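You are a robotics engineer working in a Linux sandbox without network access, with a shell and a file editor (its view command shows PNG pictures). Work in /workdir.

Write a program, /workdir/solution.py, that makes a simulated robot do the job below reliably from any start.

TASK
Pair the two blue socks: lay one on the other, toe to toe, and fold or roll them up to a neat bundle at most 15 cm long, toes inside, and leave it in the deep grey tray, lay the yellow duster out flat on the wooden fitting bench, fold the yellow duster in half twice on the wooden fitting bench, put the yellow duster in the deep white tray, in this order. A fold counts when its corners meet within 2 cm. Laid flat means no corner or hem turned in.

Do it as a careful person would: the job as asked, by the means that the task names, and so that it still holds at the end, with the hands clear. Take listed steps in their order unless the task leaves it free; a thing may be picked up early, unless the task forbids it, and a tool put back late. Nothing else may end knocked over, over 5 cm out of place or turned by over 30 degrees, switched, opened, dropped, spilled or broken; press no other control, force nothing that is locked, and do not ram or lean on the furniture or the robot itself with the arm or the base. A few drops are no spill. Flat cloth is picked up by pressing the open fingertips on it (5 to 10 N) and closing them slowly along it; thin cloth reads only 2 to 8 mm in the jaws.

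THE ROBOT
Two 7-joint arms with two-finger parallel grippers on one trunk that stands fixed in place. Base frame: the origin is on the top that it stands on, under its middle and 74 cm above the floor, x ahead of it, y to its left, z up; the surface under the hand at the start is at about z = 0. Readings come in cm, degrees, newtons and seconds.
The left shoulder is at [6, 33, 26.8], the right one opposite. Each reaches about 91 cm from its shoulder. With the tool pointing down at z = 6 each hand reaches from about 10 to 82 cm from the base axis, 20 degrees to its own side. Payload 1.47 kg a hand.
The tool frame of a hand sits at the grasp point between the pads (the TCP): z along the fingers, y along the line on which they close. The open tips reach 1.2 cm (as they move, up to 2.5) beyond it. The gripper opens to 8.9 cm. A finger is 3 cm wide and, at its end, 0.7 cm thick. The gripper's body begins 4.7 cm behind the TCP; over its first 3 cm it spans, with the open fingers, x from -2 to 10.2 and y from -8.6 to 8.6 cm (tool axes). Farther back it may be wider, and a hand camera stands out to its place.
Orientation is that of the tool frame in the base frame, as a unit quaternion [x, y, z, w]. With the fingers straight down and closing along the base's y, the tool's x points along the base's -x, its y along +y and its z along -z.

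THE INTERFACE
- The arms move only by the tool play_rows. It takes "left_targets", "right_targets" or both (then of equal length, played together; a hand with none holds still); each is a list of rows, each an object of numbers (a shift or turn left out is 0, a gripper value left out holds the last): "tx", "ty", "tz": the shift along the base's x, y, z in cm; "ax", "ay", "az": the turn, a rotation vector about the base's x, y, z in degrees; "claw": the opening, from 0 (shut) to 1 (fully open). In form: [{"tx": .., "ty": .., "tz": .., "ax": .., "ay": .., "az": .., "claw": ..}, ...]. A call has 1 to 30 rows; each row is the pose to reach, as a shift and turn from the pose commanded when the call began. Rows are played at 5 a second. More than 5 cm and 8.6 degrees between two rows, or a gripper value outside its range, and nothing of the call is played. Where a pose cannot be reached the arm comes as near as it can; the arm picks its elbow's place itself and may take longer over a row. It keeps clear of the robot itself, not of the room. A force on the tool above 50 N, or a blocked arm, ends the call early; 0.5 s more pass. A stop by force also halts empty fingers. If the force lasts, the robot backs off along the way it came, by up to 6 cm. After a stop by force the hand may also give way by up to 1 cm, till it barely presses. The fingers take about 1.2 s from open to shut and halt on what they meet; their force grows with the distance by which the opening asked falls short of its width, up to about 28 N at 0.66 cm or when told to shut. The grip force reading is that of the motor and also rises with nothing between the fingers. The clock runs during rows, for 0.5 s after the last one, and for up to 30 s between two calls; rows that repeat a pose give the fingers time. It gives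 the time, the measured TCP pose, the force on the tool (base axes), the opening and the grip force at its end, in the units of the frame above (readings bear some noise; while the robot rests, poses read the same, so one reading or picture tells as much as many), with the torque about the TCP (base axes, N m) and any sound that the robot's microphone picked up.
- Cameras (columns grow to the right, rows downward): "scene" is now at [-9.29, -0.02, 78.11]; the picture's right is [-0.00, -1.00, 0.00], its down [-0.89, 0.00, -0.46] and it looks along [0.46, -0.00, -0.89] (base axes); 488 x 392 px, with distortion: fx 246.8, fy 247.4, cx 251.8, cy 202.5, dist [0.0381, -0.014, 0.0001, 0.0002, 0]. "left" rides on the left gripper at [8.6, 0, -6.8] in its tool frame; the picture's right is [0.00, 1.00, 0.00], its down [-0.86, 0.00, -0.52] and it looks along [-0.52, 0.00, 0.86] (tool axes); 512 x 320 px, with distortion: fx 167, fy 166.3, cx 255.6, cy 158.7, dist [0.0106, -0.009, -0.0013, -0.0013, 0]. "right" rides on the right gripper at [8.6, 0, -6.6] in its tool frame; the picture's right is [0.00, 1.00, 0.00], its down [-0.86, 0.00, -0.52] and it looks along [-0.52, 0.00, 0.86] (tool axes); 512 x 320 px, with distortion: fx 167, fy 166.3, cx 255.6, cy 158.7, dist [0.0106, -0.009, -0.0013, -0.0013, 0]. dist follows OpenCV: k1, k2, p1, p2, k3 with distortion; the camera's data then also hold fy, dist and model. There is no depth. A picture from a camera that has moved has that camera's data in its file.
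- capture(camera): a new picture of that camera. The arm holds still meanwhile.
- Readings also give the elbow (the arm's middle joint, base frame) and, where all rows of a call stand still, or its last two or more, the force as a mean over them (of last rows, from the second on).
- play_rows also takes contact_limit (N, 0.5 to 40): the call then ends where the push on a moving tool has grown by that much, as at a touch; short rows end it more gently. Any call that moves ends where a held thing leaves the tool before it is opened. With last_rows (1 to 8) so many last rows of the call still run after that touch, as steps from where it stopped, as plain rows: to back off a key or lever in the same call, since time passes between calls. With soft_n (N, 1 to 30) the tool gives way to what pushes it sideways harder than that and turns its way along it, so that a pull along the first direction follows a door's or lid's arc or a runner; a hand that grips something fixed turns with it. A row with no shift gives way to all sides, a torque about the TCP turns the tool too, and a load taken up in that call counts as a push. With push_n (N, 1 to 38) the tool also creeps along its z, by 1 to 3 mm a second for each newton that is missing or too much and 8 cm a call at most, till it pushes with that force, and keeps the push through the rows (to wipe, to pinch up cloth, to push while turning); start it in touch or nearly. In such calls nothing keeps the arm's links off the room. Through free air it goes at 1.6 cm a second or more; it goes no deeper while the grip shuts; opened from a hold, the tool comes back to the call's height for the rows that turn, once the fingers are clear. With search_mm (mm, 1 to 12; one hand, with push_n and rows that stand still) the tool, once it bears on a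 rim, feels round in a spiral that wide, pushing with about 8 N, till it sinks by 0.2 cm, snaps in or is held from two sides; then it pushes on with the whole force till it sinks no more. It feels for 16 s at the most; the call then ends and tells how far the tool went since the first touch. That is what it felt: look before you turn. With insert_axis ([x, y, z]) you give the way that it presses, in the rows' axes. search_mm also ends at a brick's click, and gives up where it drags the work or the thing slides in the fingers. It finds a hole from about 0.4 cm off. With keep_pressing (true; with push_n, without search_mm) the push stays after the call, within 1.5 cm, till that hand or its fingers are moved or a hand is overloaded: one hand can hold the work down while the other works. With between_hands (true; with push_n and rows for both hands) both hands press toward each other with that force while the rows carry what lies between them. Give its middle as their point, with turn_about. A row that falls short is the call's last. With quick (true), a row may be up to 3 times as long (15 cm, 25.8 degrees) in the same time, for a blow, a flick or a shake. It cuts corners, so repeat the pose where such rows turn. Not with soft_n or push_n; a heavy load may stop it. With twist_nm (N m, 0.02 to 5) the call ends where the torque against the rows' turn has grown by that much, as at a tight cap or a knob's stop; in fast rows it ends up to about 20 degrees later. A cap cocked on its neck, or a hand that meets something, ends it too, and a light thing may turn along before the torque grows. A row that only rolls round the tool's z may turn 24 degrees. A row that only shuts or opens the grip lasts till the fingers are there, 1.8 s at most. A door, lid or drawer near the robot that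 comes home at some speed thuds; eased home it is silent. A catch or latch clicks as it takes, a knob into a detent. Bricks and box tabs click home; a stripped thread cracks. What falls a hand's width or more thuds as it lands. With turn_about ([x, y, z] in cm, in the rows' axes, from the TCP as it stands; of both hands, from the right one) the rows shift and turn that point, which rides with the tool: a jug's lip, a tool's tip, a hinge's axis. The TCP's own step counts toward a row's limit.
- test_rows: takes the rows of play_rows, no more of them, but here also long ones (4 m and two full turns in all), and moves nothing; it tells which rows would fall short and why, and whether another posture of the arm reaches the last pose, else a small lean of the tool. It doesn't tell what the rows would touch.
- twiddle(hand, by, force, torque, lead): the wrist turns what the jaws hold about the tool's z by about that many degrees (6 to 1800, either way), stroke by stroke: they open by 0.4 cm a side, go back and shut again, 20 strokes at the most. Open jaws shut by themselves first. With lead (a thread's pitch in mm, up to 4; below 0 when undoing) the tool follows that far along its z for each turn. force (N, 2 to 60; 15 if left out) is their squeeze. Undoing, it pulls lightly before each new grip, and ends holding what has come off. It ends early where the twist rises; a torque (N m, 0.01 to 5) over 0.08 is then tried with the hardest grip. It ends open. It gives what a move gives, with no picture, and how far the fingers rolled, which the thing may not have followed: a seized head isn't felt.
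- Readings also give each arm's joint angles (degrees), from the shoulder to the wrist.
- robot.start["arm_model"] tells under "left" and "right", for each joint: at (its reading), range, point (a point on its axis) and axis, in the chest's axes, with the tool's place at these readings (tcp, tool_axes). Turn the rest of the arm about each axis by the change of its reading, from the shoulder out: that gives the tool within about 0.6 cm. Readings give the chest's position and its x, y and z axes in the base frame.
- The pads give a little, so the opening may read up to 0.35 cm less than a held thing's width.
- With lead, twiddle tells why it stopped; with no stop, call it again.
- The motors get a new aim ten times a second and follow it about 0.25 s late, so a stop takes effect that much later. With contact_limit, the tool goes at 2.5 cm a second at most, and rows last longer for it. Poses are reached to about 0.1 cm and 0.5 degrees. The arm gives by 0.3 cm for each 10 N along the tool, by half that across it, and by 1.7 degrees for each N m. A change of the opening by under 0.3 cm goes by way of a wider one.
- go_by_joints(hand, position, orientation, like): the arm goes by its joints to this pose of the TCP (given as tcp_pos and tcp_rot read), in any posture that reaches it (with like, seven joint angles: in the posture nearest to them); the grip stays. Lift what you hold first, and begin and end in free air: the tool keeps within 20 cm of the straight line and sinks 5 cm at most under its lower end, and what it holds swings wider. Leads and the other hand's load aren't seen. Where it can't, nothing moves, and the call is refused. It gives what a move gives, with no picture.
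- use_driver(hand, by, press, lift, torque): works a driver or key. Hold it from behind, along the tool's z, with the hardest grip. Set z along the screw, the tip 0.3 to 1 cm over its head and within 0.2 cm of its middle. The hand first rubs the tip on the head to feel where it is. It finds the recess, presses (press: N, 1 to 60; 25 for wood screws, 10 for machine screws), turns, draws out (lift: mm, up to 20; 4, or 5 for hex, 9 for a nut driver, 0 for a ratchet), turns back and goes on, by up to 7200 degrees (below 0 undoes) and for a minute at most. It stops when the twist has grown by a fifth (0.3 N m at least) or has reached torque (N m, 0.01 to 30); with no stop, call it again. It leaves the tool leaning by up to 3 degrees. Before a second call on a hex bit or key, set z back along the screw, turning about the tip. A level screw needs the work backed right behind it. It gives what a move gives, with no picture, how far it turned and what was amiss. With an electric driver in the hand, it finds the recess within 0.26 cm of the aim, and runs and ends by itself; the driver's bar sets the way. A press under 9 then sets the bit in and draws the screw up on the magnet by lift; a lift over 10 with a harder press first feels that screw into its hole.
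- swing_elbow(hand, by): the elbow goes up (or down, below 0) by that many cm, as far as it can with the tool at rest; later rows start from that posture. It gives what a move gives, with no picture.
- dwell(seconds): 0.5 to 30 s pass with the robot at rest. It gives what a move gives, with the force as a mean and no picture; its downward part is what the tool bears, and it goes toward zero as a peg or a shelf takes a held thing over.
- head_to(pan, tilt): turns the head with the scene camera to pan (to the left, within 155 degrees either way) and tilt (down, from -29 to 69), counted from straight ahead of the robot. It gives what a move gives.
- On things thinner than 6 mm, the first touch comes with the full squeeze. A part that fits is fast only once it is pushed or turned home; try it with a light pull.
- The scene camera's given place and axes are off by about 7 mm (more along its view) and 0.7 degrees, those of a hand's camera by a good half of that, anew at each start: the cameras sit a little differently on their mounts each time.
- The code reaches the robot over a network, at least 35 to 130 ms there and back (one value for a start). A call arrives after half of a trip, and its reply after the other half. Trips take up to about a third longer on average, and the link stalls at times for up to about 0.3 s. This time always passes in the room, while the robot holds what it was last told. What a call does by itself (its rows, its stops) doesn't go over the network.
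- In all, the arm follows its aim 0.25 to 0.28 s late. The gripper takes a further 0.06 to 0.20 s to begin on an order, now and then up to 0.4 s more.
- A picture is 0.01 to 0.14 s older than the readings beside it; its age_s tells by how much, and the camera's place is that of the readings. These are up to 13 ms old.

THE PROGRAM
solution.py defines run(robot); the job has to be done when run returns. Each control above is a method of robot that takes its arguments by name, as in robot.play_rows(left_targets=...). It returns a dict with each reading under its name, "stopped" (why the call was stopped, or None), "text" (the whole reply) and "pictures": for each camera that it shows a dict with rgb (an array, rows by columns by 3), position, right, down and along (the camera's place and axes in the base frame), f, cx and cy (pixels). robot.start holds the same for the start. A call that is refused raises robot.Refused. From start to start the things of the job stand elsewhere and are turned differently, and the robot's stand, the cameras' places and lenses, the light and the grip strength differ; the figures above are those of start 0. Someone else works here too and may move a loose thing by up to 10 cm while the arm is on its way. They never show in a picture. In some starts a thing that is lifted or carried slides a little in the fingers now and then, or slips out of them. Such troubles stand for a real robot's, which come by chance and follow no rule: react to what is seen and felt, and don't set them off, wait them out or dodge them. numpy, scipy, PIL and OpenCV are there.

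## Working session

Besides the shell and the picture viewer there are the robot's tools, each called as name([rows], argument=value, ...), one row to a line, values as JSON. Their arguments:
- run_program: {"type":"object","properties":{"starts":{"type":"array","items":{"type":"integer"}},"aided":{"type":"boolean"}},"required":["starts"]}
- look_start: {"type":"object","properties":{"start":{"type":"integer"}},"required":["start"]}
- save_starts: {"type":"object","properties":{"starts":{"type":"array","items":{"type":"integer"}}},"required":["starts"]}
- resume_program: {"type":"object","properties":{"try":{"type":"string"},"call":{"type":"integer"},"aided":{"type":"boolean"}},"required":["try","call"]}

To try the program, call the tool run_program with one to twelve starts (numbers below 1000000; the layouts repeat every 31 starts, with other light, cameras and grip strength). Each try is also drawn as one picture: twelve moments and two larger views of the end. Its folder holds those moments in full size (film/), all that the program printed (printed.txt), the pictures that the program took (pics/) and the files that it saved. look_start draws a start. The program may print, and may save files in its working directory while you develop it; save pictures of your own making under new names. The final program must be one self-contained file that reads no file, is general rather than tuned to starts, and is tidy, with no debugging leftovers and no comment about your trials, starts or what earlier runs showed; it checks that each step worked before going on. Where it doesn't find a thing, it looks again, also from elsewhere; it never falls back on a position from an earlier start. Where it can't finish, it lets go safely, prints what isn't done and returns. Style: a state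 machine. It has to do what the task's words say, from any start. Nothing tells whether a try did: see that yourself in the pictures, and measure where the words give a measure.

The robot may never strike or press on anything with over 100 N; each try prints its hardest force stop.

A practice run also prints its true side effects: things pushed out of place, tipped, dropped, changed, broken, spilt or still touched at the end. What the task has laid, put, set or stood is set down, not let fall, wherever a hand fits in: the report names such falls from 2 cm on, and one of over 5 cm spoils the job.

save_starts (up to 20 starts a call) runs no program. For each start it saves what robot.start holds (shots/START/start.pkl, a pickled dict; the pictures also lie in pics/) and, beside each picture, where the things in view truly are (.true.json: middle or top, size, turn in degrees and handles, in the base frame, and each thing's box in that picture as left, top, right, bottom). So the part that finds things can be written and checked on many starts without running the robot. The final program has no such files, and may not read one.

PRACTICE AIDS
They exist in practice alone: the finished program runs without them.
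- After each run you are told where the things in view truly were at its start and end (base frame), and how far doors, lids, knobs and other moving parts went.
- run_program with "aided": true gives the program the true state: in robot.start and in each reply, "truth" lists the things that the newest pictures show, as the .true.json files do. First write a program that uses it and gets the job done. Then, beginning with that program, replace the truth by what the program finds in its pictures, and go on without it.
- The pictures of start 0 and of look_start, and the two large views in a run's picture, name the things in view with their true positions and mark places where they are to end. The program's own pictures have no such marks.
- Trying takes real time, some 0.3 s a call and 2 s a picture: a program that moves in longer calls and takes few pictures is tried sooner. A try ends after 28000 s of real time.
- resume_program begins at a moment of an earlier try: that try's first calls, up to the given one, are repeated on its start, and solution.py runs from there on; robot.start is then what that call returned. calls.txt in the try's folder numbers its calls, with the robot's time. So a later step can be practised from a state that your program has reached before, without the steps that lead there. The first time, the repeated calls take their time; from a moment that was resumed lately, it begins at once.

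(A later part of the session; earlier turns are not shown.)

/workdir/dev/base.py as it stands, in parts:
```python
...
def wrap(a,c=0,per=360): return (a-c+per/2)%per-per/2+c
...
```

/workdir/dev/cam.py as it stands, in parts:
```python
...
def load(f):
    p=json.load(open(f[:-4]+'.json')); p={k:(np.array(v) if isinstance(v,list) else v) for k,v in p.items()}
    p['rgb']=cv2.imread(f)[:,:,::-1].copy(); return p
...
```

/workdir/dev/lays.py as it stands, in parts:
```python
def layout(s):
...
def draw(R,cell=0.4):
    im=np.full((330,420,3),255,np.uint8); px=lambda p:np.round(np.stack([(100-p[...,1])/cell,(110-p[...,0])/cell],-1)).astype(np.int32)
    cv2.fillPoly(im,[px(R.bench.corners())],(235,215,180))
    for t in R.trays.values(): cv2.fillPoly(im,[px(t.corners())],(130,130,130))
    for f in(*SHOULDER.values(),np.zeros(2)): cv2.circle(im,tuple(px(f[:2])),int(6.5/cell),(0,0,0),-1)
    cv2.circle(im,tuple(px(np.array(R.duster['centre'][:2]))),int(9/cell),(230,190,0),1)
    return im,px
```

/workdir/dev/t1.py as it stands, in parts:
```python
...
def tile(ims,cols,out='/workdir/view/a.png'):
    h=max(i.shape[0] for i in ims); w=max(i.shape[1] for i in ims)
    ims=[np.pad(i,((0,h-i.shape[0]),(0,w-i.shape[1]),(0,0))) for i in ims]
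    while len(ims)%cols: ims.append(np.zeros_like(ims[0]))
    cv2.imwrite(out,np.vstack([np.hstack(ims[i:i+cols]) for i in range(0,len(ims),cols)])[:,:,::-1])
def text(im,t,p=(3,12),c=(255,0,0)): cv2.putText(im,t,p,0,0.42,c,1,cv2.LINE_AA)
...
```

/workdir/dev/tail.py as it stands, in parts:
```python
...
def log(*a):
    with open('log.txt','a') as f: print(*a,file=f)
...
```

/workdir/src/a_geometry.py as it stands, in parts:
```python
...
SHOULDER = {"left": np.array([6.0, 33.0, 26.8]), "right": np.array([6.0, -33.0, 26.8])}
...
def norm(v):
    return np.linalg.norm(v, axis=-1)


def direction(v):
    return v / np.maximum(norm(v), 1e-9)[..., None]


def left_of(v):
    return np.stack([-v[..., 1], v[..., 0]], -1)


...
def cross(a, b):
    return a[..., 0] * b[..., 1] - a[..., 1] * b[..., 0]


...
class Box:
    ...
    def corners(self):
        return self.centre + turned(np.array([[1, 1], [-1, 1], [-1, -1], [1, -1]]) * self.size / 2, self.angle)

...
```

View /workdir/view/a.png

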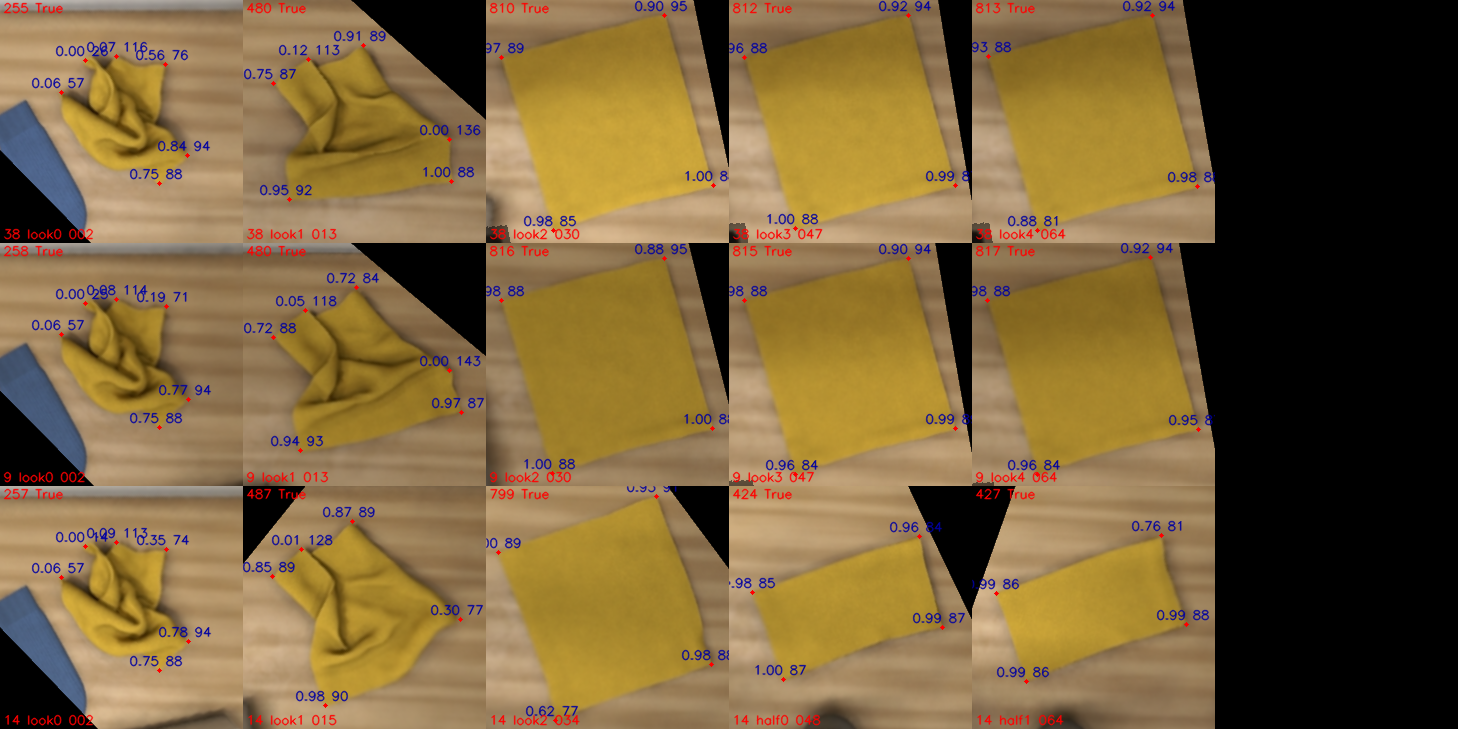

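```bash
cd /workdir; for s in 10 25 27; do echo "--- $s"; W=330 dev/lg.sh $s | grep "^\[\|^drag\|^==" | cut -c1-230 | tail -7; done; cat dev/lg.sh; python - <<'E'
import pickle
for s in (10,25,13,3,5,12):
    d=pickle.load(open(f'/workdir/shots/{s}/start.pkl','rb'))
    print(s,d['left_tcp_pos'],d['left_joint angles'],d['right_tcp_pos'],d['right_joint angles'],d['head pan, tilt'])
print(d.keys())
E
```

```text
--- 10
[6] P 2 r3 t18.6   l [51.79,9.28,4.35] F[-0.3,-0.3,0.1] w4.04 g0.1 E[25,34,50] J[-13,33,43,116,-32,44,45]
[7] P 6 r8 t20.5  6 (left hand): touch l [51.73,9.35,2.77] F[-0.3,-1.3,2.2] w4.07 g0.5 E[26,34,49] J[-12,34,41,116,-34,42,46]
[8] P 5 r6 t22.0   l [51.72,9.49,2.79] F[0.2,1.5,7.0] w0.48 g23.9 E[26,34,49] J[-12,34,41,117,-34,41,46]
[9] P 15 r6 t23.2   l [49.25,5.37,6.88] F[0.2,-0.3,-1.1] w0.43 g24.3 E[24,32,51] J[-8,28,43,117,-27,45,57]
[10] P 1 r8 t24.8   l [49.46,5.26,4.5] F[0.1,0.4,0.5] w0.43 g23.8 E[25,32,50] J[-6,31,41,117,-30,42,59]
[11] P 1 r6 t26.4   l [49.33,5.16,4.39] F[-0.1,-0.2,-0.3] w4.45 g0.0 E[25,32,50] J[-6,31,41,117,-30,42,59]
[12] P 4 r3 t27.1   l [49.32,5.16,4.39] F[-0.7,-0.9,0.4] w4.45 g0.1 E[25,32,50] J[-6,31,41,117,-30,42,59]
--- 25
[6] P 2 r3 t18.2   l [52.17,9.23,4.16] F[0.7,-0.7,-0.1] w3.5 g0.1 E[23,29,51] J[7,27,21,117,-15,39,33]
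[7] P 6 r7 t20.1  6 (left hand): touch l [52.17,9.23,2.85] F[-0.4,-0.4,2.4] w3.5 g0.4 E[24,29,50] J[7,28,20,117,-16,38,34]
[8] P 5 r6 t21.7   l [52.21,9.36,2.81] F[0.4,0.7,7.3] w0.63 g9.3 E[24,29,50] J[7,28,21,117,-16,37,34]
[9] P 15 r7 t23.4   l [49.91,5.5,6.69] F[0.2,-0.5,0.5] w0.5 g28.1 E[21,28,52] J[11,24,22,117,-12,42,44]
[10] P 1 r3 t24.3   l [49.93,5.52,4.42] F[-0.2,-0.4,0.7] w0.5 g27.9 E[23,28,51] J[12,26,21,117,-14,39,46]
[11] P 1 r5 t25.7   l [49.83,5.47,4.32] F[0.4,-0.8,0.0] w4.47 g0.0 E[23,28,51] J[12,26,21,117,-14,39,46]
[12] P 4 r3 t26.7   l [49.98,5.51,6.31] F[0.7,0.3,1.1] w4.47 g0.1 E[21,28,52] J[12,24,21,117,-12,41,45]
--- 27
[10] P 7 r4 t22.0   r [62.84,9.16,28.58] F[0.7,-1.1,0.2] w8.85 g0.0 E[24,-22,47] J[29,36,10,63,0,65,-25]
[11] capture  r1 t  right
drag 9.56 left Pose(xy=([55.63, 12.88]), z=0.0, turn=(-4.34), lean=([0., 0.])) Pose(xy=([ 36., -22.]), z=1.0, turn=16.46, lean=([0., 0.]))
[12] P 17 r4 t25.1  6 (right hand): the arm was blocked r [53.03,6.41,27.13] F[4.5,0.6,3.6] w8.85 g0.1 E[17,-25,54] J[28,16,13,94,0,56,-31]
== look4
[13] P 7 r3 t27.1   r [62.64,9.24,28.44] F[-0.2,0.2,0.7] w8.85 g0.1 E[24,-22,47] J[28,36,11,64,-1,64,-25]
[14] capture  r1 t  right
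#!/bin/bash
# lg.sh START [run]: compact log of the newest run of that start
d=$(ls -d /workdir/runs/${2:-*}_start$1 | tail -1)
sed -E 's/stopped in row//; s/; the c[a-z ]*  r/ r/; s/np.float64//g; s/array//g; s/([0-9]\.[0-9][0-9])[0-9]+/\1/g; s/play_rows/P/; s/the force on the tool changed by as much as was asked[^[]* ([lr]) \[/touch \1 [/' $d/log.txt | cut -c1-${W:-220}
10 [42.03, 48.4, 23.82] [-72.6, -21.9, 44.3, 130.5, 16.5, 66.5, 142.8] [53.31, 3.15, 27.26] [24.8, 25.1, 17.0, 77.4, -7.2, 78.5, -138.3] [-16.6, 67.9]
25 [38.65, 51.11, 30.91] [-43.0, -21.1, 11.8, 124.1, 4.3, 76.6, 146.9] [46.28, 0.42, 23.5] [-21.5, 25.2, 72.1, 102.5, -25.3, 71.1, -122.4] [-16.6, 68.8]
13 [38.7, 48.15, 29.89] [-33.0, -23.3, 6.8, 127.9, 2.8, 75.3, 152.5] [54.94, -33.01, 29.87] [-102.2, -26.3, 87.1, 101.7, 26.6, 80.8, 159.9] [19.9, 66.0]
3 [41.41, 45.37, 34.49] [-64.5, -25.8, 35.4, 117.3, 14.7, 84.4, 146.6] [52.74, -8.25, 21.48] [-15.5, 17.1, 48.5, 104.1, -14.1, 65.1, -142.2] [-21.7, 68.8]
5 [43.89, 49.96, 32.05] [-37.5, -12.8, 11.9, 114.9, 2.7, 77.6, 153.5] [32.04, 1.12, 34.12] [145.6, -43.4, -64.0, 105.9, -38.3, 95.1, -94.6] [-14.9, 68.0]
12 [39.41, 47.77, 32.0] [-56.3, -25.2, 26.0, 123.4, 11.0, 79.7, 145.5] [45.91, 5.9, 26.79] [-3.4, 27.0, 60.8, 89.4, -23.9, 77.8, -120.1] [-18.0, 68.5]
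dict_keys(['stopped', 'text', 'time_s', 'left_tcp_pos', 'left_tcp_rot', 'left_ft_force', 'left_wrist_torque', 'left_gripper_width', 'left_gripper_force', 'left_joint angles', 'left_elbow', 'right_tcp_pos', 'right_tcp_rot', 'right_ft_force', 'right_wrist_torque', 'right_gripper_width', 'right_gripper_force', 'right_joint angles', 'right_elbow', 'chest position', 'chest axes', 'head pan, tilt', 'pictures', 'arm_model'])
```

```bash
cd /workdir; W=330 dev/lg.sh 10 | grep "^\[\|^drag\|^==\|SETB" | cut -c1-200 | head -12;  W=330 dev/lg.sh 27 | grep "^\[\|^drag\|^==\|SETB" | cut -c1-200 | head -14; cat runs/018_start10/calls.txt | cut -c1-330 | sed -n 8,12p
```

```text
== look0
[1] P 19 r10 t7.9   r [61.83,4.67,28.58] F[0.2,-0.8,-0.4] w8.88 g0.1 E[25,-23,47] J[28,36,5,60,7,76,-53]
[2] capture  r2 t  right
drag 9.50 left Pose(xy=([51.94,  9.51]), z=0.0, turn=(-4.70), lean=([0., 0.])) Pose(xy=([ 32., -26.]), z=1.0, turn=16.37, lean=([0., 0.]))
[3] P 7 r4 t10.6   r [59.48,0.47,23.47] F[0.5,0.2,-0.1] w8.88 g0.0 E[23,-22,48] J[30,33,2,71,-1,76,-52]
[4] P 28 r10 t17.6   l [52.1,9.49,9.51] F[0.1,0.2,0.0] w4.04 g0.1 E[23,34,51] J[-17,27,48,115,-27,50,41]
[5] capture  r1 t  left
[6] P 2 r3 t18.6   l [51.79,9.28,4.35] F[-0.3,-0.3,0.1] w4.04 g0.1 E[25,34,50] J[-13,33,43,116,-32,44,45]
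[7] P 6 r8 t20.5  6 (left hand): touch l [51.73,9.35,2.77] F[-0.3,-1.3,2.2] w4.07 g0.5 E[26,34,49] J[-12,34,41,116,-34,42,46]
[8] P 5 r6 t22.0   l [51.72,9.49,2.79] F[0.2,1.5,7.0] w0.48 g23.9 E[26,34,49] J[-12,34,41,117,-34,41,46]
[9] P 15 r6 t23.2   l [49.25,5.37,6.88] F[0.2,-0.3,-1.1] w0.43 g24.3 E[24,32,51] J[-8,28,43,117,-27,45,57]
SETBACK the left hand fell short
== look0
[1] P 19 r11 t8.5   r [62.83,8.99,28.44] F[0.6,0.1,-0.2] w8.85 g0.1 E[26,-20,45] J[31,43,7,50,1,76,-25]
[2] capture  r2 t  right
drag 9.56 left Pose(xy=([55.62, 12.86]), z=0.0, turn=(-4.72), lean=([0., 0.])) Pose(xy=([ 36., -22.]), z=1.0, turn=16.48, lean=([0., 0.]))
[3] P 17 r4 t11.0  6 (right hand): the arm was blocked r [52.05,5.44,26.58] F[0.6,-0.5,-0.8] w8.85 g0.1 E[17,-26,53] J[30,17,10,92,1,62,-32]
SETBACK  6 (right hand): the arm was blocked; the commanded pose is now the measured one
== look1
[4] P 7 r3 t13.0   r [62.82,9.14,28.62] F[0.2,-0.5,-0.5] w8.85 g0.1 E[24,-22,47] J[30,36,8,64,1,64,-26]
[5] capture  r1 t  right
drag 9.56 left Pose(xy=([55.59, 12.86]), z=0.0, turn=(-4.58), lean=([0., 0.])) Pose(xy=([ 36., -22.]), z=1.0, turn=16.50, lean=([0., 0.]))
[6] P 17 r4 t15.5  6 (right hand): the arm was blocked (forearm on something outside) r [53.22,6.17,27.12] F[-0.7,-0.5,-0.2] w8.85 g0.0 E[17,-26,53] J[29,17,11,93,1,57,-32]
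SETBACK  6 (right hand): the arm was blocked (forearm on something outside); the commanded pose is now the measured one
== look2
[7] P 7 r3 t17.5   r [62.8,9.2,28.57] F[-0.3,0.1,0.0] w8.85 g0.0 E[24,-22,48] J[29,36,9,64,0,64,-26]
8 22.0 s play_rows
9 23.2 s play_rows
10 24.8 s play_rows
11 26.4 s play_rows
12 27.1 s play_rows
```

View /workdir/runs/018_start10/film.png

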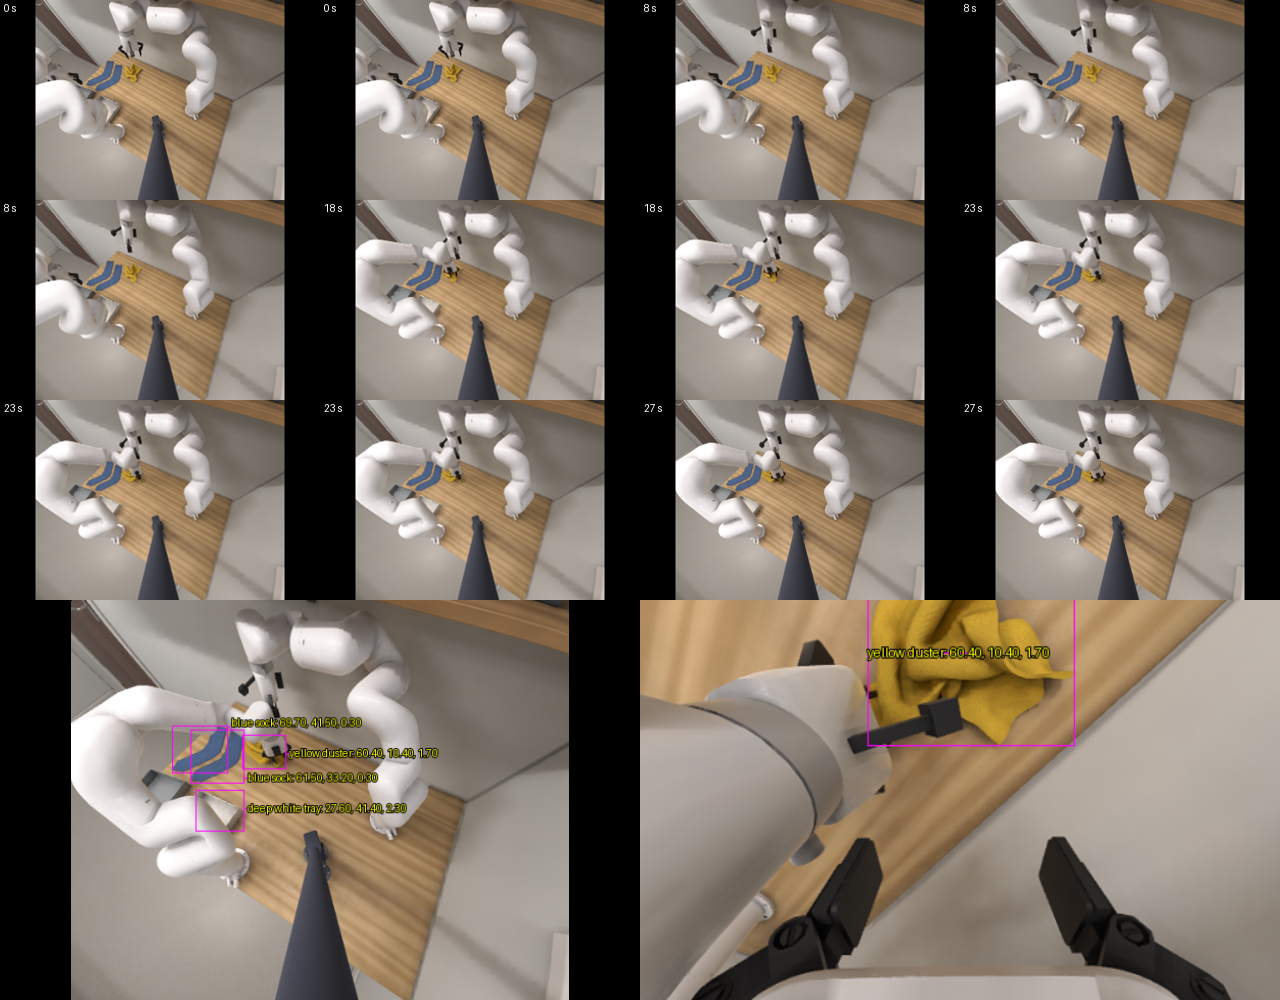

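```bash
cd /workdir; python - <<'E'
import json,glob,pickle,collections
import numpy as np
names=collections.Counter()
for f in glob.glob('shots/*/pics/000_*.true.json'):
    for t in json.load(open(f))['things']: names[t['name']]+=1
print(names)
for s in (3,5,10,12,21,24,25,27,28,13):
    d=pickle.load(open(f'/workdir/shots/{s}/start.pkl','rb'))
    print(s,d['right_tcp_pos'],d['right_elbow'],d['right_joint angles'])
d=pickle.load(open('shots/0/start.pkl','rb'))
for h in ('left','right'):
    m=d['arm_model'][h]; print(h,type(m)); print(json.dumps(m)[:1500])
E
```

```text
Counter({'blue sock': 324, 'deep white tray': 258, 'deep grey tray': 195, 'yellow duster': 162, 'wooden fitting bench': 162})
3 [52.74, -8.25, 21.48] [18.4, -32.38, 53.82] [-15.5, 17.1, 48.5, 104.1, -14.1, 65.1, -142.2]
5 [32.04, 1.12, 34.12] [23.9, -39.73, 49.62] [145.6, -43.4, -64.0, 105.9, -38.3, 95.1, -94.6]
10 [53.31, 3.15, 27.26] [20.62, -24.65, 51.26] [24.8, 25.1, 17.0, 77.4, -7.2, 78.5, -138.3]
12 [45.91, 5.9, 26.79] [21.93, -29.09, 51.74] [-3.4, 27.0, 60.8, 89.4, -23.9, 77.8, -120.1]
21 [58.72, -6.94, 21.59] [23.94, -30.5, 50.71] [-2.9, 28.0, 37.4, 87.5, -17.6, 70.5, -142.8]
24 [46.08, 4.3, 34.19] [24.56, -31.04, 49.99] [-10.6, 35.8, 80.6, 78.1, -35.4, 94.1, -115.1]
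25 [46.28, 0.42, 23.5] [20.87, -33.6, 52.58] [-21.5, 25.2, 72.1, 102.5, -25.3, 71.1, -122.4]
27 [53.4, 0.35, 23.82] [20.23, -26.76, 51.97] [16.1, 22.6, 23.6, 87.7, -9.4, 71.7, -138.9]
28 [53.37, -1.93, 24.64] [20.57, -29.22, 52.49] [1.5, 22.2, 38.9, 90.3, -14.4, 72.6, -137.4]
13 [54.94, -33.01, 29.87] [13.62, -21.35, 53.11] [-102.2, -26.3, 87.1, 101.7, 26.6, 80.8, 159.9]
left <class 'dict'>
{"at": [-46.61, -28.38, 20.57, 129.15, 9.84, 77.86, 149.57], "range": [[-175.0, 175.0], [-116.0, 118.0], [-175.0, 175.0], [-3.0, 181.0], [-175.0, 175.0], [-95.0, 178.0], [-175.0, 175.0]], "point": [[6.0, 33.0, 0.0], [6.0, 33.0, 0.0], [-3.57, 22.88, 25.78], [0.74, 24.76, 28.12], [31.67, 41.39, 28.38], [31.67, 41.39, 28.38], [38.22, 45.23, 18.67]], "axis": [[0.0, 0.0, -1.0], [-0.7267, 0.687, 0.0], [0.3265, 0.3454, -0.8798], [-0.468, 0.8678, 0.167], [-0.843, -0.4951, 0.2105], [-0.5065, 0.8623, -0.0001], [0.0001, 0.0002, 1.0]], "slides": [false, false, false, false, false, false, false], "tcp": [38.22, 45.23, 3.69], "tool_axes": [[-1.0, -0.0001, 0.0001], [-0.0001, 1.0, -0.0002], [-0.0001, -0.0002, -1.0]]}
right <class 'dict'>
{"at": [33.2, 10.69, 8.64, 88.68, -1.62, 80.75, -138.04], "range": [[-175.0, 175.0], [-116.0, 118.0], [-175.0, 175.0], [-3.0, 181.0], [-175.0, 175.0], [-95.0, 178.0], [-175.0, 175.0]], "point": [[6.0, -33.0, 0.0], [6.0, -33.0, 0.0], [10.55, -30.02, 28.8], [14.38, -26.57, 27.83], [40.59, -3.3, 29.98], [40.59, -3.3, 29.98], [46.25, 1.78, 20.28]], "axis": [[0.0, 0.0, 1.0], [-0.5476, 0.8368, 0.0], [0.1552, 0.1016, 0.9827], [-0.6649, 0.7464, 0.0279], [0.734, 0.6599, -0.1607], [-0.6686, 0.7436, 0.0], [0.0001, 0.0001, -1.0]], "slides": [false, false, false, false, false, false, false], "tcp": [46.25, 1.78, 5.3], "tool_axes": [[-1.0, 0.0, -0.0001], [0.0, 1.0, 0.0001], [0.0001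, 0.0001, -1.0]]}
```

look_start(start=27)

```text
time_s: 0.0
left_tcp_pos: [39.04, 44.72, 33.78]
left_tcp_rot: [0.0, 1.0, 0.0, 0.0]
left_ft_force: [0.6, -0.1, 0.5]
left_wrist_torque: [0.01, 0.01, 0.02]
left_gripper_width: 8.88
left_gripper_force: 0.1
left_joint angles: [-41.3, -26.2, 16.9, 122.8, 7.4, 82.5, 152.9]
left_elbow: [0.56, 26.24, 55.28]
right_tcp_pos: [53.4, 0.35, 23.82]
right_tcp_rot: [0.0, 1.0, 0.0, 0.0]
right_ft_force: [0.0, -0.5, -0.1]
right_wrist_torque: [-0.01, 0.03, 0.01]
right_gripper_width: 8.85
right_gripper_force: 0.1
right_joint angles: [16.1, 22.6, 23.6, 87.7, -9.4, 71.7, -138.9]
right_elbow: [20.23, -26.76, 51.97]
chest position: [0.02, -0.01, 26.81]
chest axes: [[1.0, -0.0002, 0.0], [0.0002, 1.0, 0.0], [0.0, 0.0, 1.0]]
head pan, tilt: [-13.4, 68.8]
pictures: runs/019_start27/pics/000_scene.png, runs/019_start27/pics/000_right.png, runs/019_start27/pics/000_left.png
```

View /workdir/runs/018_start27/film.png

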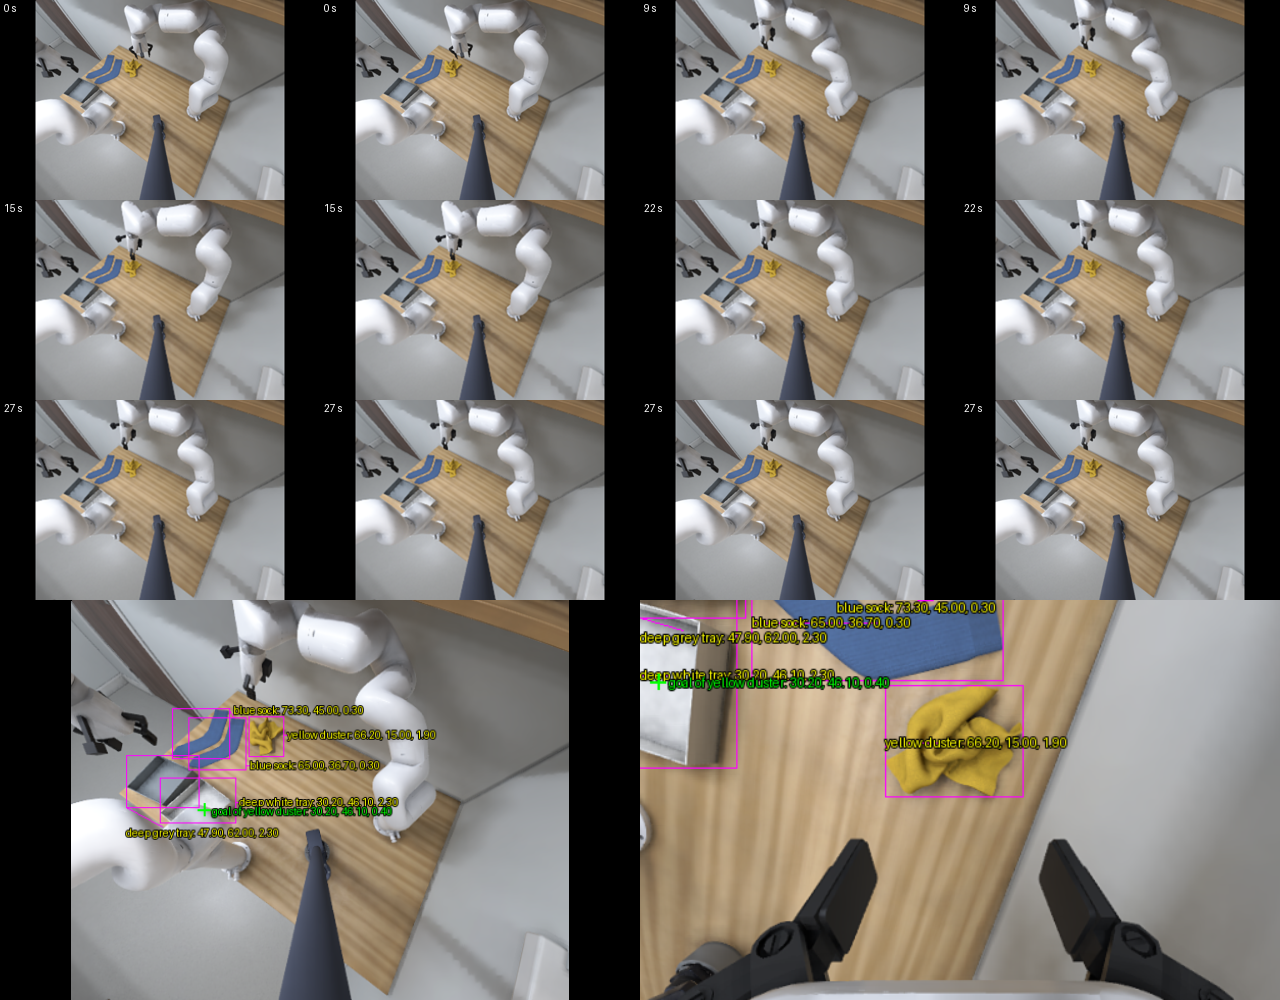

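```bash
cd /workdir; cat > dev/kin.py <<'E'
exec(open('/workdir/dev/t1.py').read()); exec(open('/workdir/dev/lays.py').read())
import re,os
M=pickle.load(open('/workdir/shots/0/start.pkl','rb'))['arm_model']
def fk(hand,q):
    m=M[hand]; P=np.array(m['point'])+[0,0,26.8]; A=np.array(m['axis']); tcp=np.array(m['tcp'])+[0,0,26.8]; T=np.array(m['tool_axes']).T
    for i in range(7):
        R=Rotation.from_rotvec(A[i]*(q[i]-m['at'][i]),degrees=True); p=P[i].copy()
        P[i+1:]=R.apply(P[i+1:]-p)+p if i<6 else P[i+1:]; 
        if i<6: A[i+1:]=R.apply(A[i+1:])
        tcp=R.apply(tcp-p)+p; T=R.as_matrix()@T
    return P,A,tcp,T
def entries():
    for f in glob.glob('/workdir/runs/*/log.txt'):
        s=int(f.split('start')[1].split('/')[0])
        for line in open(f):
            for m in re.finditer(r' ([lr]) (\[[^]]*\]) F\S+ w\S+ g\S+ E(\[[^]]*\]) J(\[[^]]*\])',line):
                yield s,f,line,{'l':'left','r':'right'}[m[1]],np.array(json.loads(m[2])),np.array(json.loads(m[3])),np.array(json.loads(m[4]),float)
E
cat > /tmp/a.py <<'E'
exec(open('/workdir/dev/kin.py').read())
rooms={s:layout(s) for s in range(31)}
def prof(s,h,q):
    P,A,tcp,T=fk(h,q); w=A[4]*(1 if h=='right' else -1); R=rooms[s%31]
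    pts=np.array([P[3]]+[P[4]-w*d for d in (28,22,16,8,0)]+[P[6]-(tcp-P[6])/14.98*9.7]); return np.c_[R.wall_offsets[0]-pts[:,:2]@R.wall_normals[0],pts[:,2]], pts[:,:2]@left_of(R.wall_normals[0])-R.bench.centre@left_of(R.wall_normals[0])
ok=[]
for s,f,line,h,p,e,q in entries():
    pr,al=prof(s,h,q)
    if 'blocked' in line and h+' hand' in line and 'outside' in line or (s==27 and 'blocked' in line): print('BLOCK',s,h,pr.round(0).tolist(),al.round(0))
    elif 'blocked' not in line: ok.append((s,h,pr))
for s in (3,5,10,12,21,24,25,27,28):
    q=pickle.load(open(f'/workdir/shots/{s}/start.pkl','rb'))['right_joint angles']; print('start',s,prof(s,'right',q)[0].round(0).tolist())
for k in range(7):
    print(k,[ (lim,round(max([pr[k,1] for s,h,pr in ok if pr[k,0]<lim],default=0),1)) for lim in (18,22,24,26,28,30,33)])
E
python /tmp/a.py
```

```text
BLOCK 64 right [[64.0, 57.0], [58.0, 62.0], [54.0, 60.0], [50.0, 59.0], [45.0, 56.0], [40.0, 54.0], [34.0, 54.0]] [-58. -52. -47. -43. -38. -32. -27.]
BLOCK 2 right [[64.0, 57.0], [60.0, 58.0], [58.0, 55.0], [55.0, 51.0], [53.0, 46.0], [50.0, 40.0], [46.0, 40.0]] [-57. -48. -44. -40. -35. -29. -23.]
BLOCK 2 right [[64.0, 57.0], [57.0, 58.0], [54.0, 55.0], [50.0, 51.0], [46.0, 46.0], [42.0, 40.0], [36.0, 40.0]] [-58. -51. -47. -44. -40. -36. -30.]
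BLOCK 2 right [[66.0, 56.0], [58.0, 58.0], [53.0, 55.0], [49.0, 51.0], [44.0, 46.0], [38.0, 41.0], [31.0, 41.0]] [-60. -56. -54. -52. -49. -46. -43.]
BLOCK 2 right [[57.0, 56.0], [47.0, 58.0], [42.0, 55.0], [38.0, 51.0], [31.0, 46.0], [25.0, 41.0], [18.0, 41.0]] [-57. -56. -56. -55. -55. -54. -54.]
BLOCK 2 right [[65.0, 56.0], [59.0, 63.0], [55.0, 61.0], [51.0, 60.0], [45.0, 58.0], [39.0, 56.0], [34.0, 56.0]] [-58. -52. -48. -44. -39. -34. -28.]
BLOCK 2 right [[72.0, 55.0], [65.0, 61.0], [59.0, 60.0], [54.0, 59.0], [46.0, 57.0], [38.0, 56.0], [31.0, 56.0]] [-59. -58. -56. -55. -53. -51. -49.]
BLOCK 250 right [[64.0, 56.0], [59.0, 62.0], [54.0, 60.0], [50.0, 59.0], [45.0, 56.0], [39.0, 54.0], [34.0, 54.0]] [-58. -52. -49. -45. -39. -34. -29.]
BLOCK 27 right [[23.0, 53.0], [22.0, 59.0], [22.0, 57.0], [21.0, 55.0], [21.0, 52.0], [20.0, 50.0], [19.0, 51.0]] [-30. -22. -16. -11.  -3.   4.  12.]
BLOCK 27 right [[23.0, 53.0], [22.0, 59.0], [22.0, 56.0], [21.0, 54.0], [21.0, 52.0], [20.0, 49.0], [19.0, 51.0]] [-30. -22. -16. -11.  -3.   4.  12.]
BLOCK 27 right [[23.0, 54.0], [22.0, 59.0], [22.0, 57.0], [21.0, 55.0], [21.0, 52.0], [20.0, 49.0], [19.0, 51.0]] [-31. -23. -17. -12.  -4.   3.  11.]
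BLOCK 27 right [[23.0, 54.0], [22.0, 59.0], [22.0, 57.0], [22.0, 55.0], [21.0, 52.0], [21.0, 49.0], [20.0, 51.0]] [-31. -22. -17. -11.  -4.   4.  11.]
start 3 [[17.0, 54.0], [14.0, 58.0], [14.0, 55.0], [13.0, 53.0], [12.0, 50.0], [11.0, 46.0], [10.0, 46.0]]
start 5 [[9.0, 50.0], [9.0, 56.0], [13.0, 57.0], [16.0, 57.0], [22.0, 58.0], [27.0, 59.0], [32.0, 59.0]]
start 10 [[22.0, 51.0], [20.0, 58.0], [20.0, 56.0], [19.0, 55.0], [19.0, 54.0], [19.0, 52.0], [18.0, 52.0]]
start 12 [[17.0, 52.0], [16.0, 57.0], [18.0, 56.0], [19.0, 55.0], [21.0, 53.0], [23.0, 51.0], [25.0, 51.0]]
start 21 [[15.0, 51.0], [12.0, 56.0], [11.0, 54.0], [10.0, 52.0], [9.0, 49.0], [8.0, 46.0], [7.0, 46.0]]
start 24 [[14.0, 50.0], [12.0, 57.0], [14.0, 57.0], [16.0, 58.0], [19.0, 58.0], [21.0, 59.0], [24.0, 59.0]]
start 25 [[15.0, 53.0], [14.0, 57.0], [15.0, 55.0], [16.0, 53.0], [18.0, 51.0], [19.0, 48.0], [21.0, 48.0]]
start 27 [[20.0, 52.0], [18.0, 57.0], [18.0, 55.0], [18.0, 54.0], [17.0, 51.0], [17.0, 48.0], [16.0, 48.0]]
start 28 [[18.0, 52.0], [16.0, 58.0], [16.0, 56.0], [15.0, 54.0], [15.0, 52.0], [15.0, 49.0], [14.0, 49.0]]
0 [(18, np.float64(47.4)), (22, np.float64(48.5)), (24, np.float64(48.5)), (26, np.float64(48.5)), (28, np.float64(48.5)), (30, np.float64(48.5)), (33, np.float64(48.5))]
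1 [(18, np.float64(53.3)), (22, np.float64(54.5)), (24, np.float64(54.5)), (26, np.float64(54.5)), (28, np.float64(54.5)), (30, np.float64(54.5)), (33, np.float64(54.5))]
2 [(18, np.float64(53.9)), (22, np.float64(53.9)), (24, np.float64(53.9)), (26, np.float64(53.9)), (28, np.float64(53.9)), (30, np.float64(53.9)), (33, np.float64(53.9))]
3 [(18, np.float64(53.3)), (22, np.float64(53.3)), (24, np.float64(53.3)), (26, np.float64(53.3)), (28, np.float64(53.3)), (30, np.float64(54.8)), (33, np.float64(59.6))]
4 [(18, np.float64(52.4)), (22, np.float64(52.4)), (24, np.float64(57.8)), (26, np.float64(58.7)), (28, np.float64(58.7)), (30, np.float64(58.7)), (33, np.float64(58.7))]
5 [(18, np.float64(57.5)), (22, np.float64(57.7)), (24, np.float64(57.8)), (26, np.float64(57.8)), (28, np.float64(57.8)), (30, np.float64(57.8)), (33, np.float64(57.8))]
6 [(18, np.float64(57.9)), (22, np.float64(57.9)), (24, np.float64(57.9)), (26, np.float64(57.9)), (28, np.float64(57.9)), (30, np.float64(57.9)), (33, np.float64(57.9))]
```

```bash
cd /workdir; cat > /tmp/a.py <<'E'
exec(open('/workdir/dev/kin.py').read())
import collections
by=collections.defaultdict(list)
for s,f,line,h,p,e,q in entries():
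    if '/018_' not in f: continue
    P,A,tcp,T=fk(h,q); o=direction((P[4]-SHOULDER[h])[:2]); by[s,h].append((cross(o,(P[3]-SHOULDER[h])[:2]),q[2]))
for k in sorted(by):
    a=np.array(by[k]); print(k,len(a),'lat',a[:,0].min().round(0),a[:,0].max().round(0),'j3',a[0,1],a[:,1].min(),a[:,1].max(), a[::max(len(a)//8,1),0].round(0))
# min-norm simulation of a logged straight move
def jac(h,q):
    P,A,tcp,T=fk(h,q); return np.r_[np.cross(A,tcp-P).T/100,A.T],tcp,T
def sim(h,q,goal,n=60):
    q=q.copy(); _,p0,T0=jac(h,q); _,p1,T1=jac(h,goal); rv=Rotation.from_matrix(T1@T0.T).as_rotvec()
    for k in range(1,n+1):
        for _ in range(2):
            J,p,T=jac(h,q); e=np.r_[(p0+(p1-p0)*k/n-p)/100,(Rotation.from_rotvec(rv*k/n)*Rotation.from_matrix(T0@T.T)).as_rotvec()]; q+=np.degrees(np.linalg.pinv(J)@e)
    return q
last={}; c=0
for s,f,line,h,p,e,q in entries():
    if '/018_start0' not in f and '/018_start4' not in f: continue
    if (f,h) in last and 14<norm(p-last[f,h][0]) and abs(q[6]-last[f,h][1][6])<120 and c<14:
        c+=1; print(h,last[f,h][1].astype(int),q.astype(int),sim(h,last[f,h][1],q).round().astype(int))
    last[f,h]=(p,q)
E
python /tmp/a.py
```

```text
(0, 'left') 31 lat 5.0 16.0 j3 39.0 39.0 91.0 [ 5. 15.  6. 15. 16.  9. 14. 14. 14. 13. 11.]
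(0, 'right') 69 lat -4.0 10.0 j3 8.0 -4.0 22.0 [ 4. -1.  0. -1. 10. -1. -2.  8. -1.]
(2, 'left') 77 lat -16.0 29.0 j3 16.0 -126.0 52.0 [  1. -12.  -3.   2.  14.  13.  19.  20.  16.]
(2, 'right') 29 lat -1.0 1.0 j3 -8.0 -8.0 10.0 [ 1. -1.  0. -1.  0.  0. -1. -0. -1.  0.]
(4, 'left') 76 lat -6.0 8.0 j3 25.0 -19.0 58.0 [ 3.  6. -0.  1.  2.  2. -2. -1. -1.]
(4, 'right') 21 lat -10.0 8.0 j3 -22.0 -22.0 53.0 [-10.  -3.  -3.  -3.   4.   7.   8.   4.  -4.  -2.  -2.]
(8, 'left') 55 lat 5.0 24.0 j3 60.0 59.0 110.0 [ 8. 12. 24. 23. 23. 24. 24. 11. 11.  5.]
(8, 'right') 21 lat -10.0 6.0 j3 -22.0 -22.0 30.0 [-10.  -2.  -3.  -3.   3.   6.  -3.  -3.   3.   6.  -1.]
(9, 'left') 42 lat -2.0 11.0 j3 25.0 25.0 77.0 [3. 6. 8. 6. 3. 6. 9. 5. 9.]
(9, 'right') 34 lat -8.0 5.0 j3 -18.0 -18.0 23.0 [-8. -3.  3.  5. -1.  1.  1. -2.  2.]
(10, 'left') 8 lat 8.0 9.0 j3 48.0 41.0 48.0 [8. 9. 9. 9. 8. 8. 8. 8.]
(10, 'right') 2 lat -1.0 -0.0 j3 5.0 2.0 5.0 [-1. -0.]
(13, 'left') 89 lat -20.0 7.0 j3 10.0 2.0 70.0 [  1.  -9.   1.   3.   4.   3.   2.  -4. -17.]
(13, 'right') 31 lat 2.0 16.0 j3 142.0 104.0 152.0 [ 4.  6.  5.  7.  7.  8.  2.  7. 11. 16. 11.]
(14, 'left') 54 lat -17.0 8.0 j3 26.0 19.0 134.0 [  3.   8.   1. -11.   1. -11. -12. -11.  -8.]
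(14, 'right') 22 lat -1.0 3.0 j3 -7.0 -22.0 1.0 [ 0.  1.  1.  1.  0.  0.  0.  1.  0. -0.  0.]
(16, 'left') 87 lat -20.0 8.0 j3 19.0 6.0 71.0 [  1.  -8.   1.   0.   2. -10.   1.   3.   6.]
(16, 'right') 31 lat -1.0 5.0 j3 -9.0 -35.0 10.0 [ 1. -0.  0. -1.  0.  0. -0.  0.  5.  4.  4.]
(25, 'left') 8 lat 3.0 4.0 j3 24.0 20.0 24.0 [3. 4. 4. 4. 4. 4. 4. 3.]
(25, 'right') 2 lat -5.0 -5.0 j3 43.0 40.0 43.0 [-5. -5.]
(27, 'right') 9 lat -1.0 -1.0 j3 7.0 7.0 13.0 [-1. -1. -1. -1. -1. -1. -1. -1. -1.]
(38, 'left') 42 lat 4.0 16.0 j3 37.0 37.0 106.0 [ 4.  9. 16.  8. 13.  6. 13.  6. 13.]
(38, 'right') 34 lat -11.0 2.0 j3 -15.0 -23.0 -11.0 [ 2.  1. -3. -6.  2. -3. -4.  1. -6.]
left [-34  24  45 131 -31  34 -15] [ 26  58  39  73 -37  62  20] [ 26  58  38  73 -36  62  20]
left [ 26  52  41  70 -33  69  19] [-17  -9  56 117  10  56  -7] [-15  -8  54 117   9  56  -6]
left [-10  26  47 131 -34  35 159] [  9  43  48  49 -30  98 140] [  9  43  47  49 -29  98 140]
right [-10  14  27 141 -14  27 112] [ -8  24  27  72 -11  87 100] [ -9  24  28  72 -11  87 100]
left [  6  41  48  52 -30  96 140] [  9  17  48 140 -26  31 176] [  3  19  54 140 -31  32 180]
right [ -9  24  26  72 -11  86  99] [ -6 -18  25 173  18  24  84] [ -7 -18  26 173  19  24  84]
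left [  6  -1  54 139   1  42 156] [  9 -40  13 148   8  72  82] [  9 -40  13 148   8  72  82]
right [ -4 -38  21 169  17  49  84] [-11  -2  53 108 -10  81 128] [-11  -2  53 108 -10  81 128]
left [  9 -40  13 148   8  72  82] [ 46   1  14 140   0  38 -23] [ 43   1  17 140   0  38 -23]
right [-11  -2  53 108 -10  81 128] [ -5 -38  23 172  19  45  82] [ -4 -38  21 172  18  45  83]
left [ 47  11  13 142  -6  26 -18] [ 31  29   5 110  -4  41 -44] [ 30  29   6 110  -5  41 -44]
right [ -7 -18  26 174  21  22  82] [-13  21  24 125 -14  36 103] [-13  21  24 125 -14  36 103]
right [-15  11  26 123  -7  47  97] [-24   2  16 113   0  66  90] [-26   2  18 113   0  66  90]
left [ 30  21   6 108  -3  51 -45] [ 27  11  13  96   9  65 -56] [ 28  11  12  96   9  65 -56]
```

```bash
cd /workdir; cat > /tmp/a.py <<'E'
exec(open('/workdir/dev/kin.py').read())
ims=[]
for s in range(31):
    R=layout(s); im,px=draw(R,0.55); im=im[20:,:300].copy() ; 
    im,px=draw(R,0.4)
    if 'white' in R.trays: cv2.fillPoly(im,[px(R.trays['white'].corners())],(215,215,255))
    for t in json.load(open(f'/workdir/shots/{s}/pics/000_scene.true.json'))['things']:
        if 'sock' in t['name']: cv2.polylines(im,[px(np.array(t['own_corners'])[:,:2])],True,(0,0,255),2)
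    im=cv2.resize(im,None,fx=0.5,fy=0.5,interpolation=cv2.INTER_AREA); text(im,f"{s} "+' '.join(f'{wrap(t.angle-R.bench.angle,0,90):.0f}' for t in R.trays.values())); ims.append(im)
tile(ims,7)
print([t for t in json.load(open(f'/workdir/shots/0/pics/000_scene.true.json'))['things'] if 'bench' not in t['name']])
E
python /tmp/a.py
```

```text
[{'name': 'blue sock', 'centre': [40.0, 58.6, 0.3], 'corners': [[22.2, 63.4, 0.6], [23.3, 57.7, 0.5], [59.4, 60.1, 0.3], [55.7, 66.7, 0.6]], 'top_z': 1.0, 'own_corners': [[21.9, 63.0, 0.6], [39.4, 50.2, 0.2], [59.4, 60.1, 0.3], [55.7, 66.7, 0.6]], 'lies_open': 1.0, 'neck': [37.2, 59.8, 0.2], 'box': [86, 140, 120, 208]}, {'name': 'blue sock', 'centre': [40.0, 46.9, 0.3], 'corners': [[22.3, 51.7, 0.6], [23.3, 46.0, 0.5], [59.4, 48.4, 0.3], [55.7, 55.0, 0.6]], 'top_z': 1.0, 'own_corners': [[21.9, 51.3, 0.6], [39.4, 38.5, 0.2], [59.4, 48.4, 0.3], [55.7, 55.0, 0.6]], 'lies_open': 1.0, 'neck': [37.2, 48.1, 0.2], 'box': [113, 140, 151, 203]}, {'name': 'yellow duster', 'centre': [56.2, 32.4, 1.9], 'corners': [[48.5, 34.9, 0.7], [49.6, 22.8, 1.3], [64.7, 26.0, 1.9], [60.3, 42.5, 1.5]], 'top_z': 5.6, 'own_corners': [[65.4, 38.7, 1.5], [64.7, 28.0, 0.3], [45.4, 26.5, 0.5], [60.3, 42.5, 1.5]], 'lies_open': 0.3, 'box': [148, 124, 196, 169]}, {'name': 'deep white tray', 'top': [25.5, 9.8, 0.4], 'size': [20.2, 19.2], 'yaw': -34.0}, {'name': 'deep white tray', 'centre': [25.5, 9.8, 2.3], 'size': [21.0, 20.0, 4.6], 'yaw': -34.0, 'tilt': 0, 'foot_top_z': [0.0, 4.6], 'box': [181, 176, 266, 257]}, {'name': 'deep grey tray', 'centre': [7.2, 54.9, 2.3], 'size': [20.0, 19.0, 4.6], 'yaw': -92.0, 'tilt': 0, 'foot_top_z': [0.0, 4.6], 'box': [19, 276, 108, 305]}]
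```

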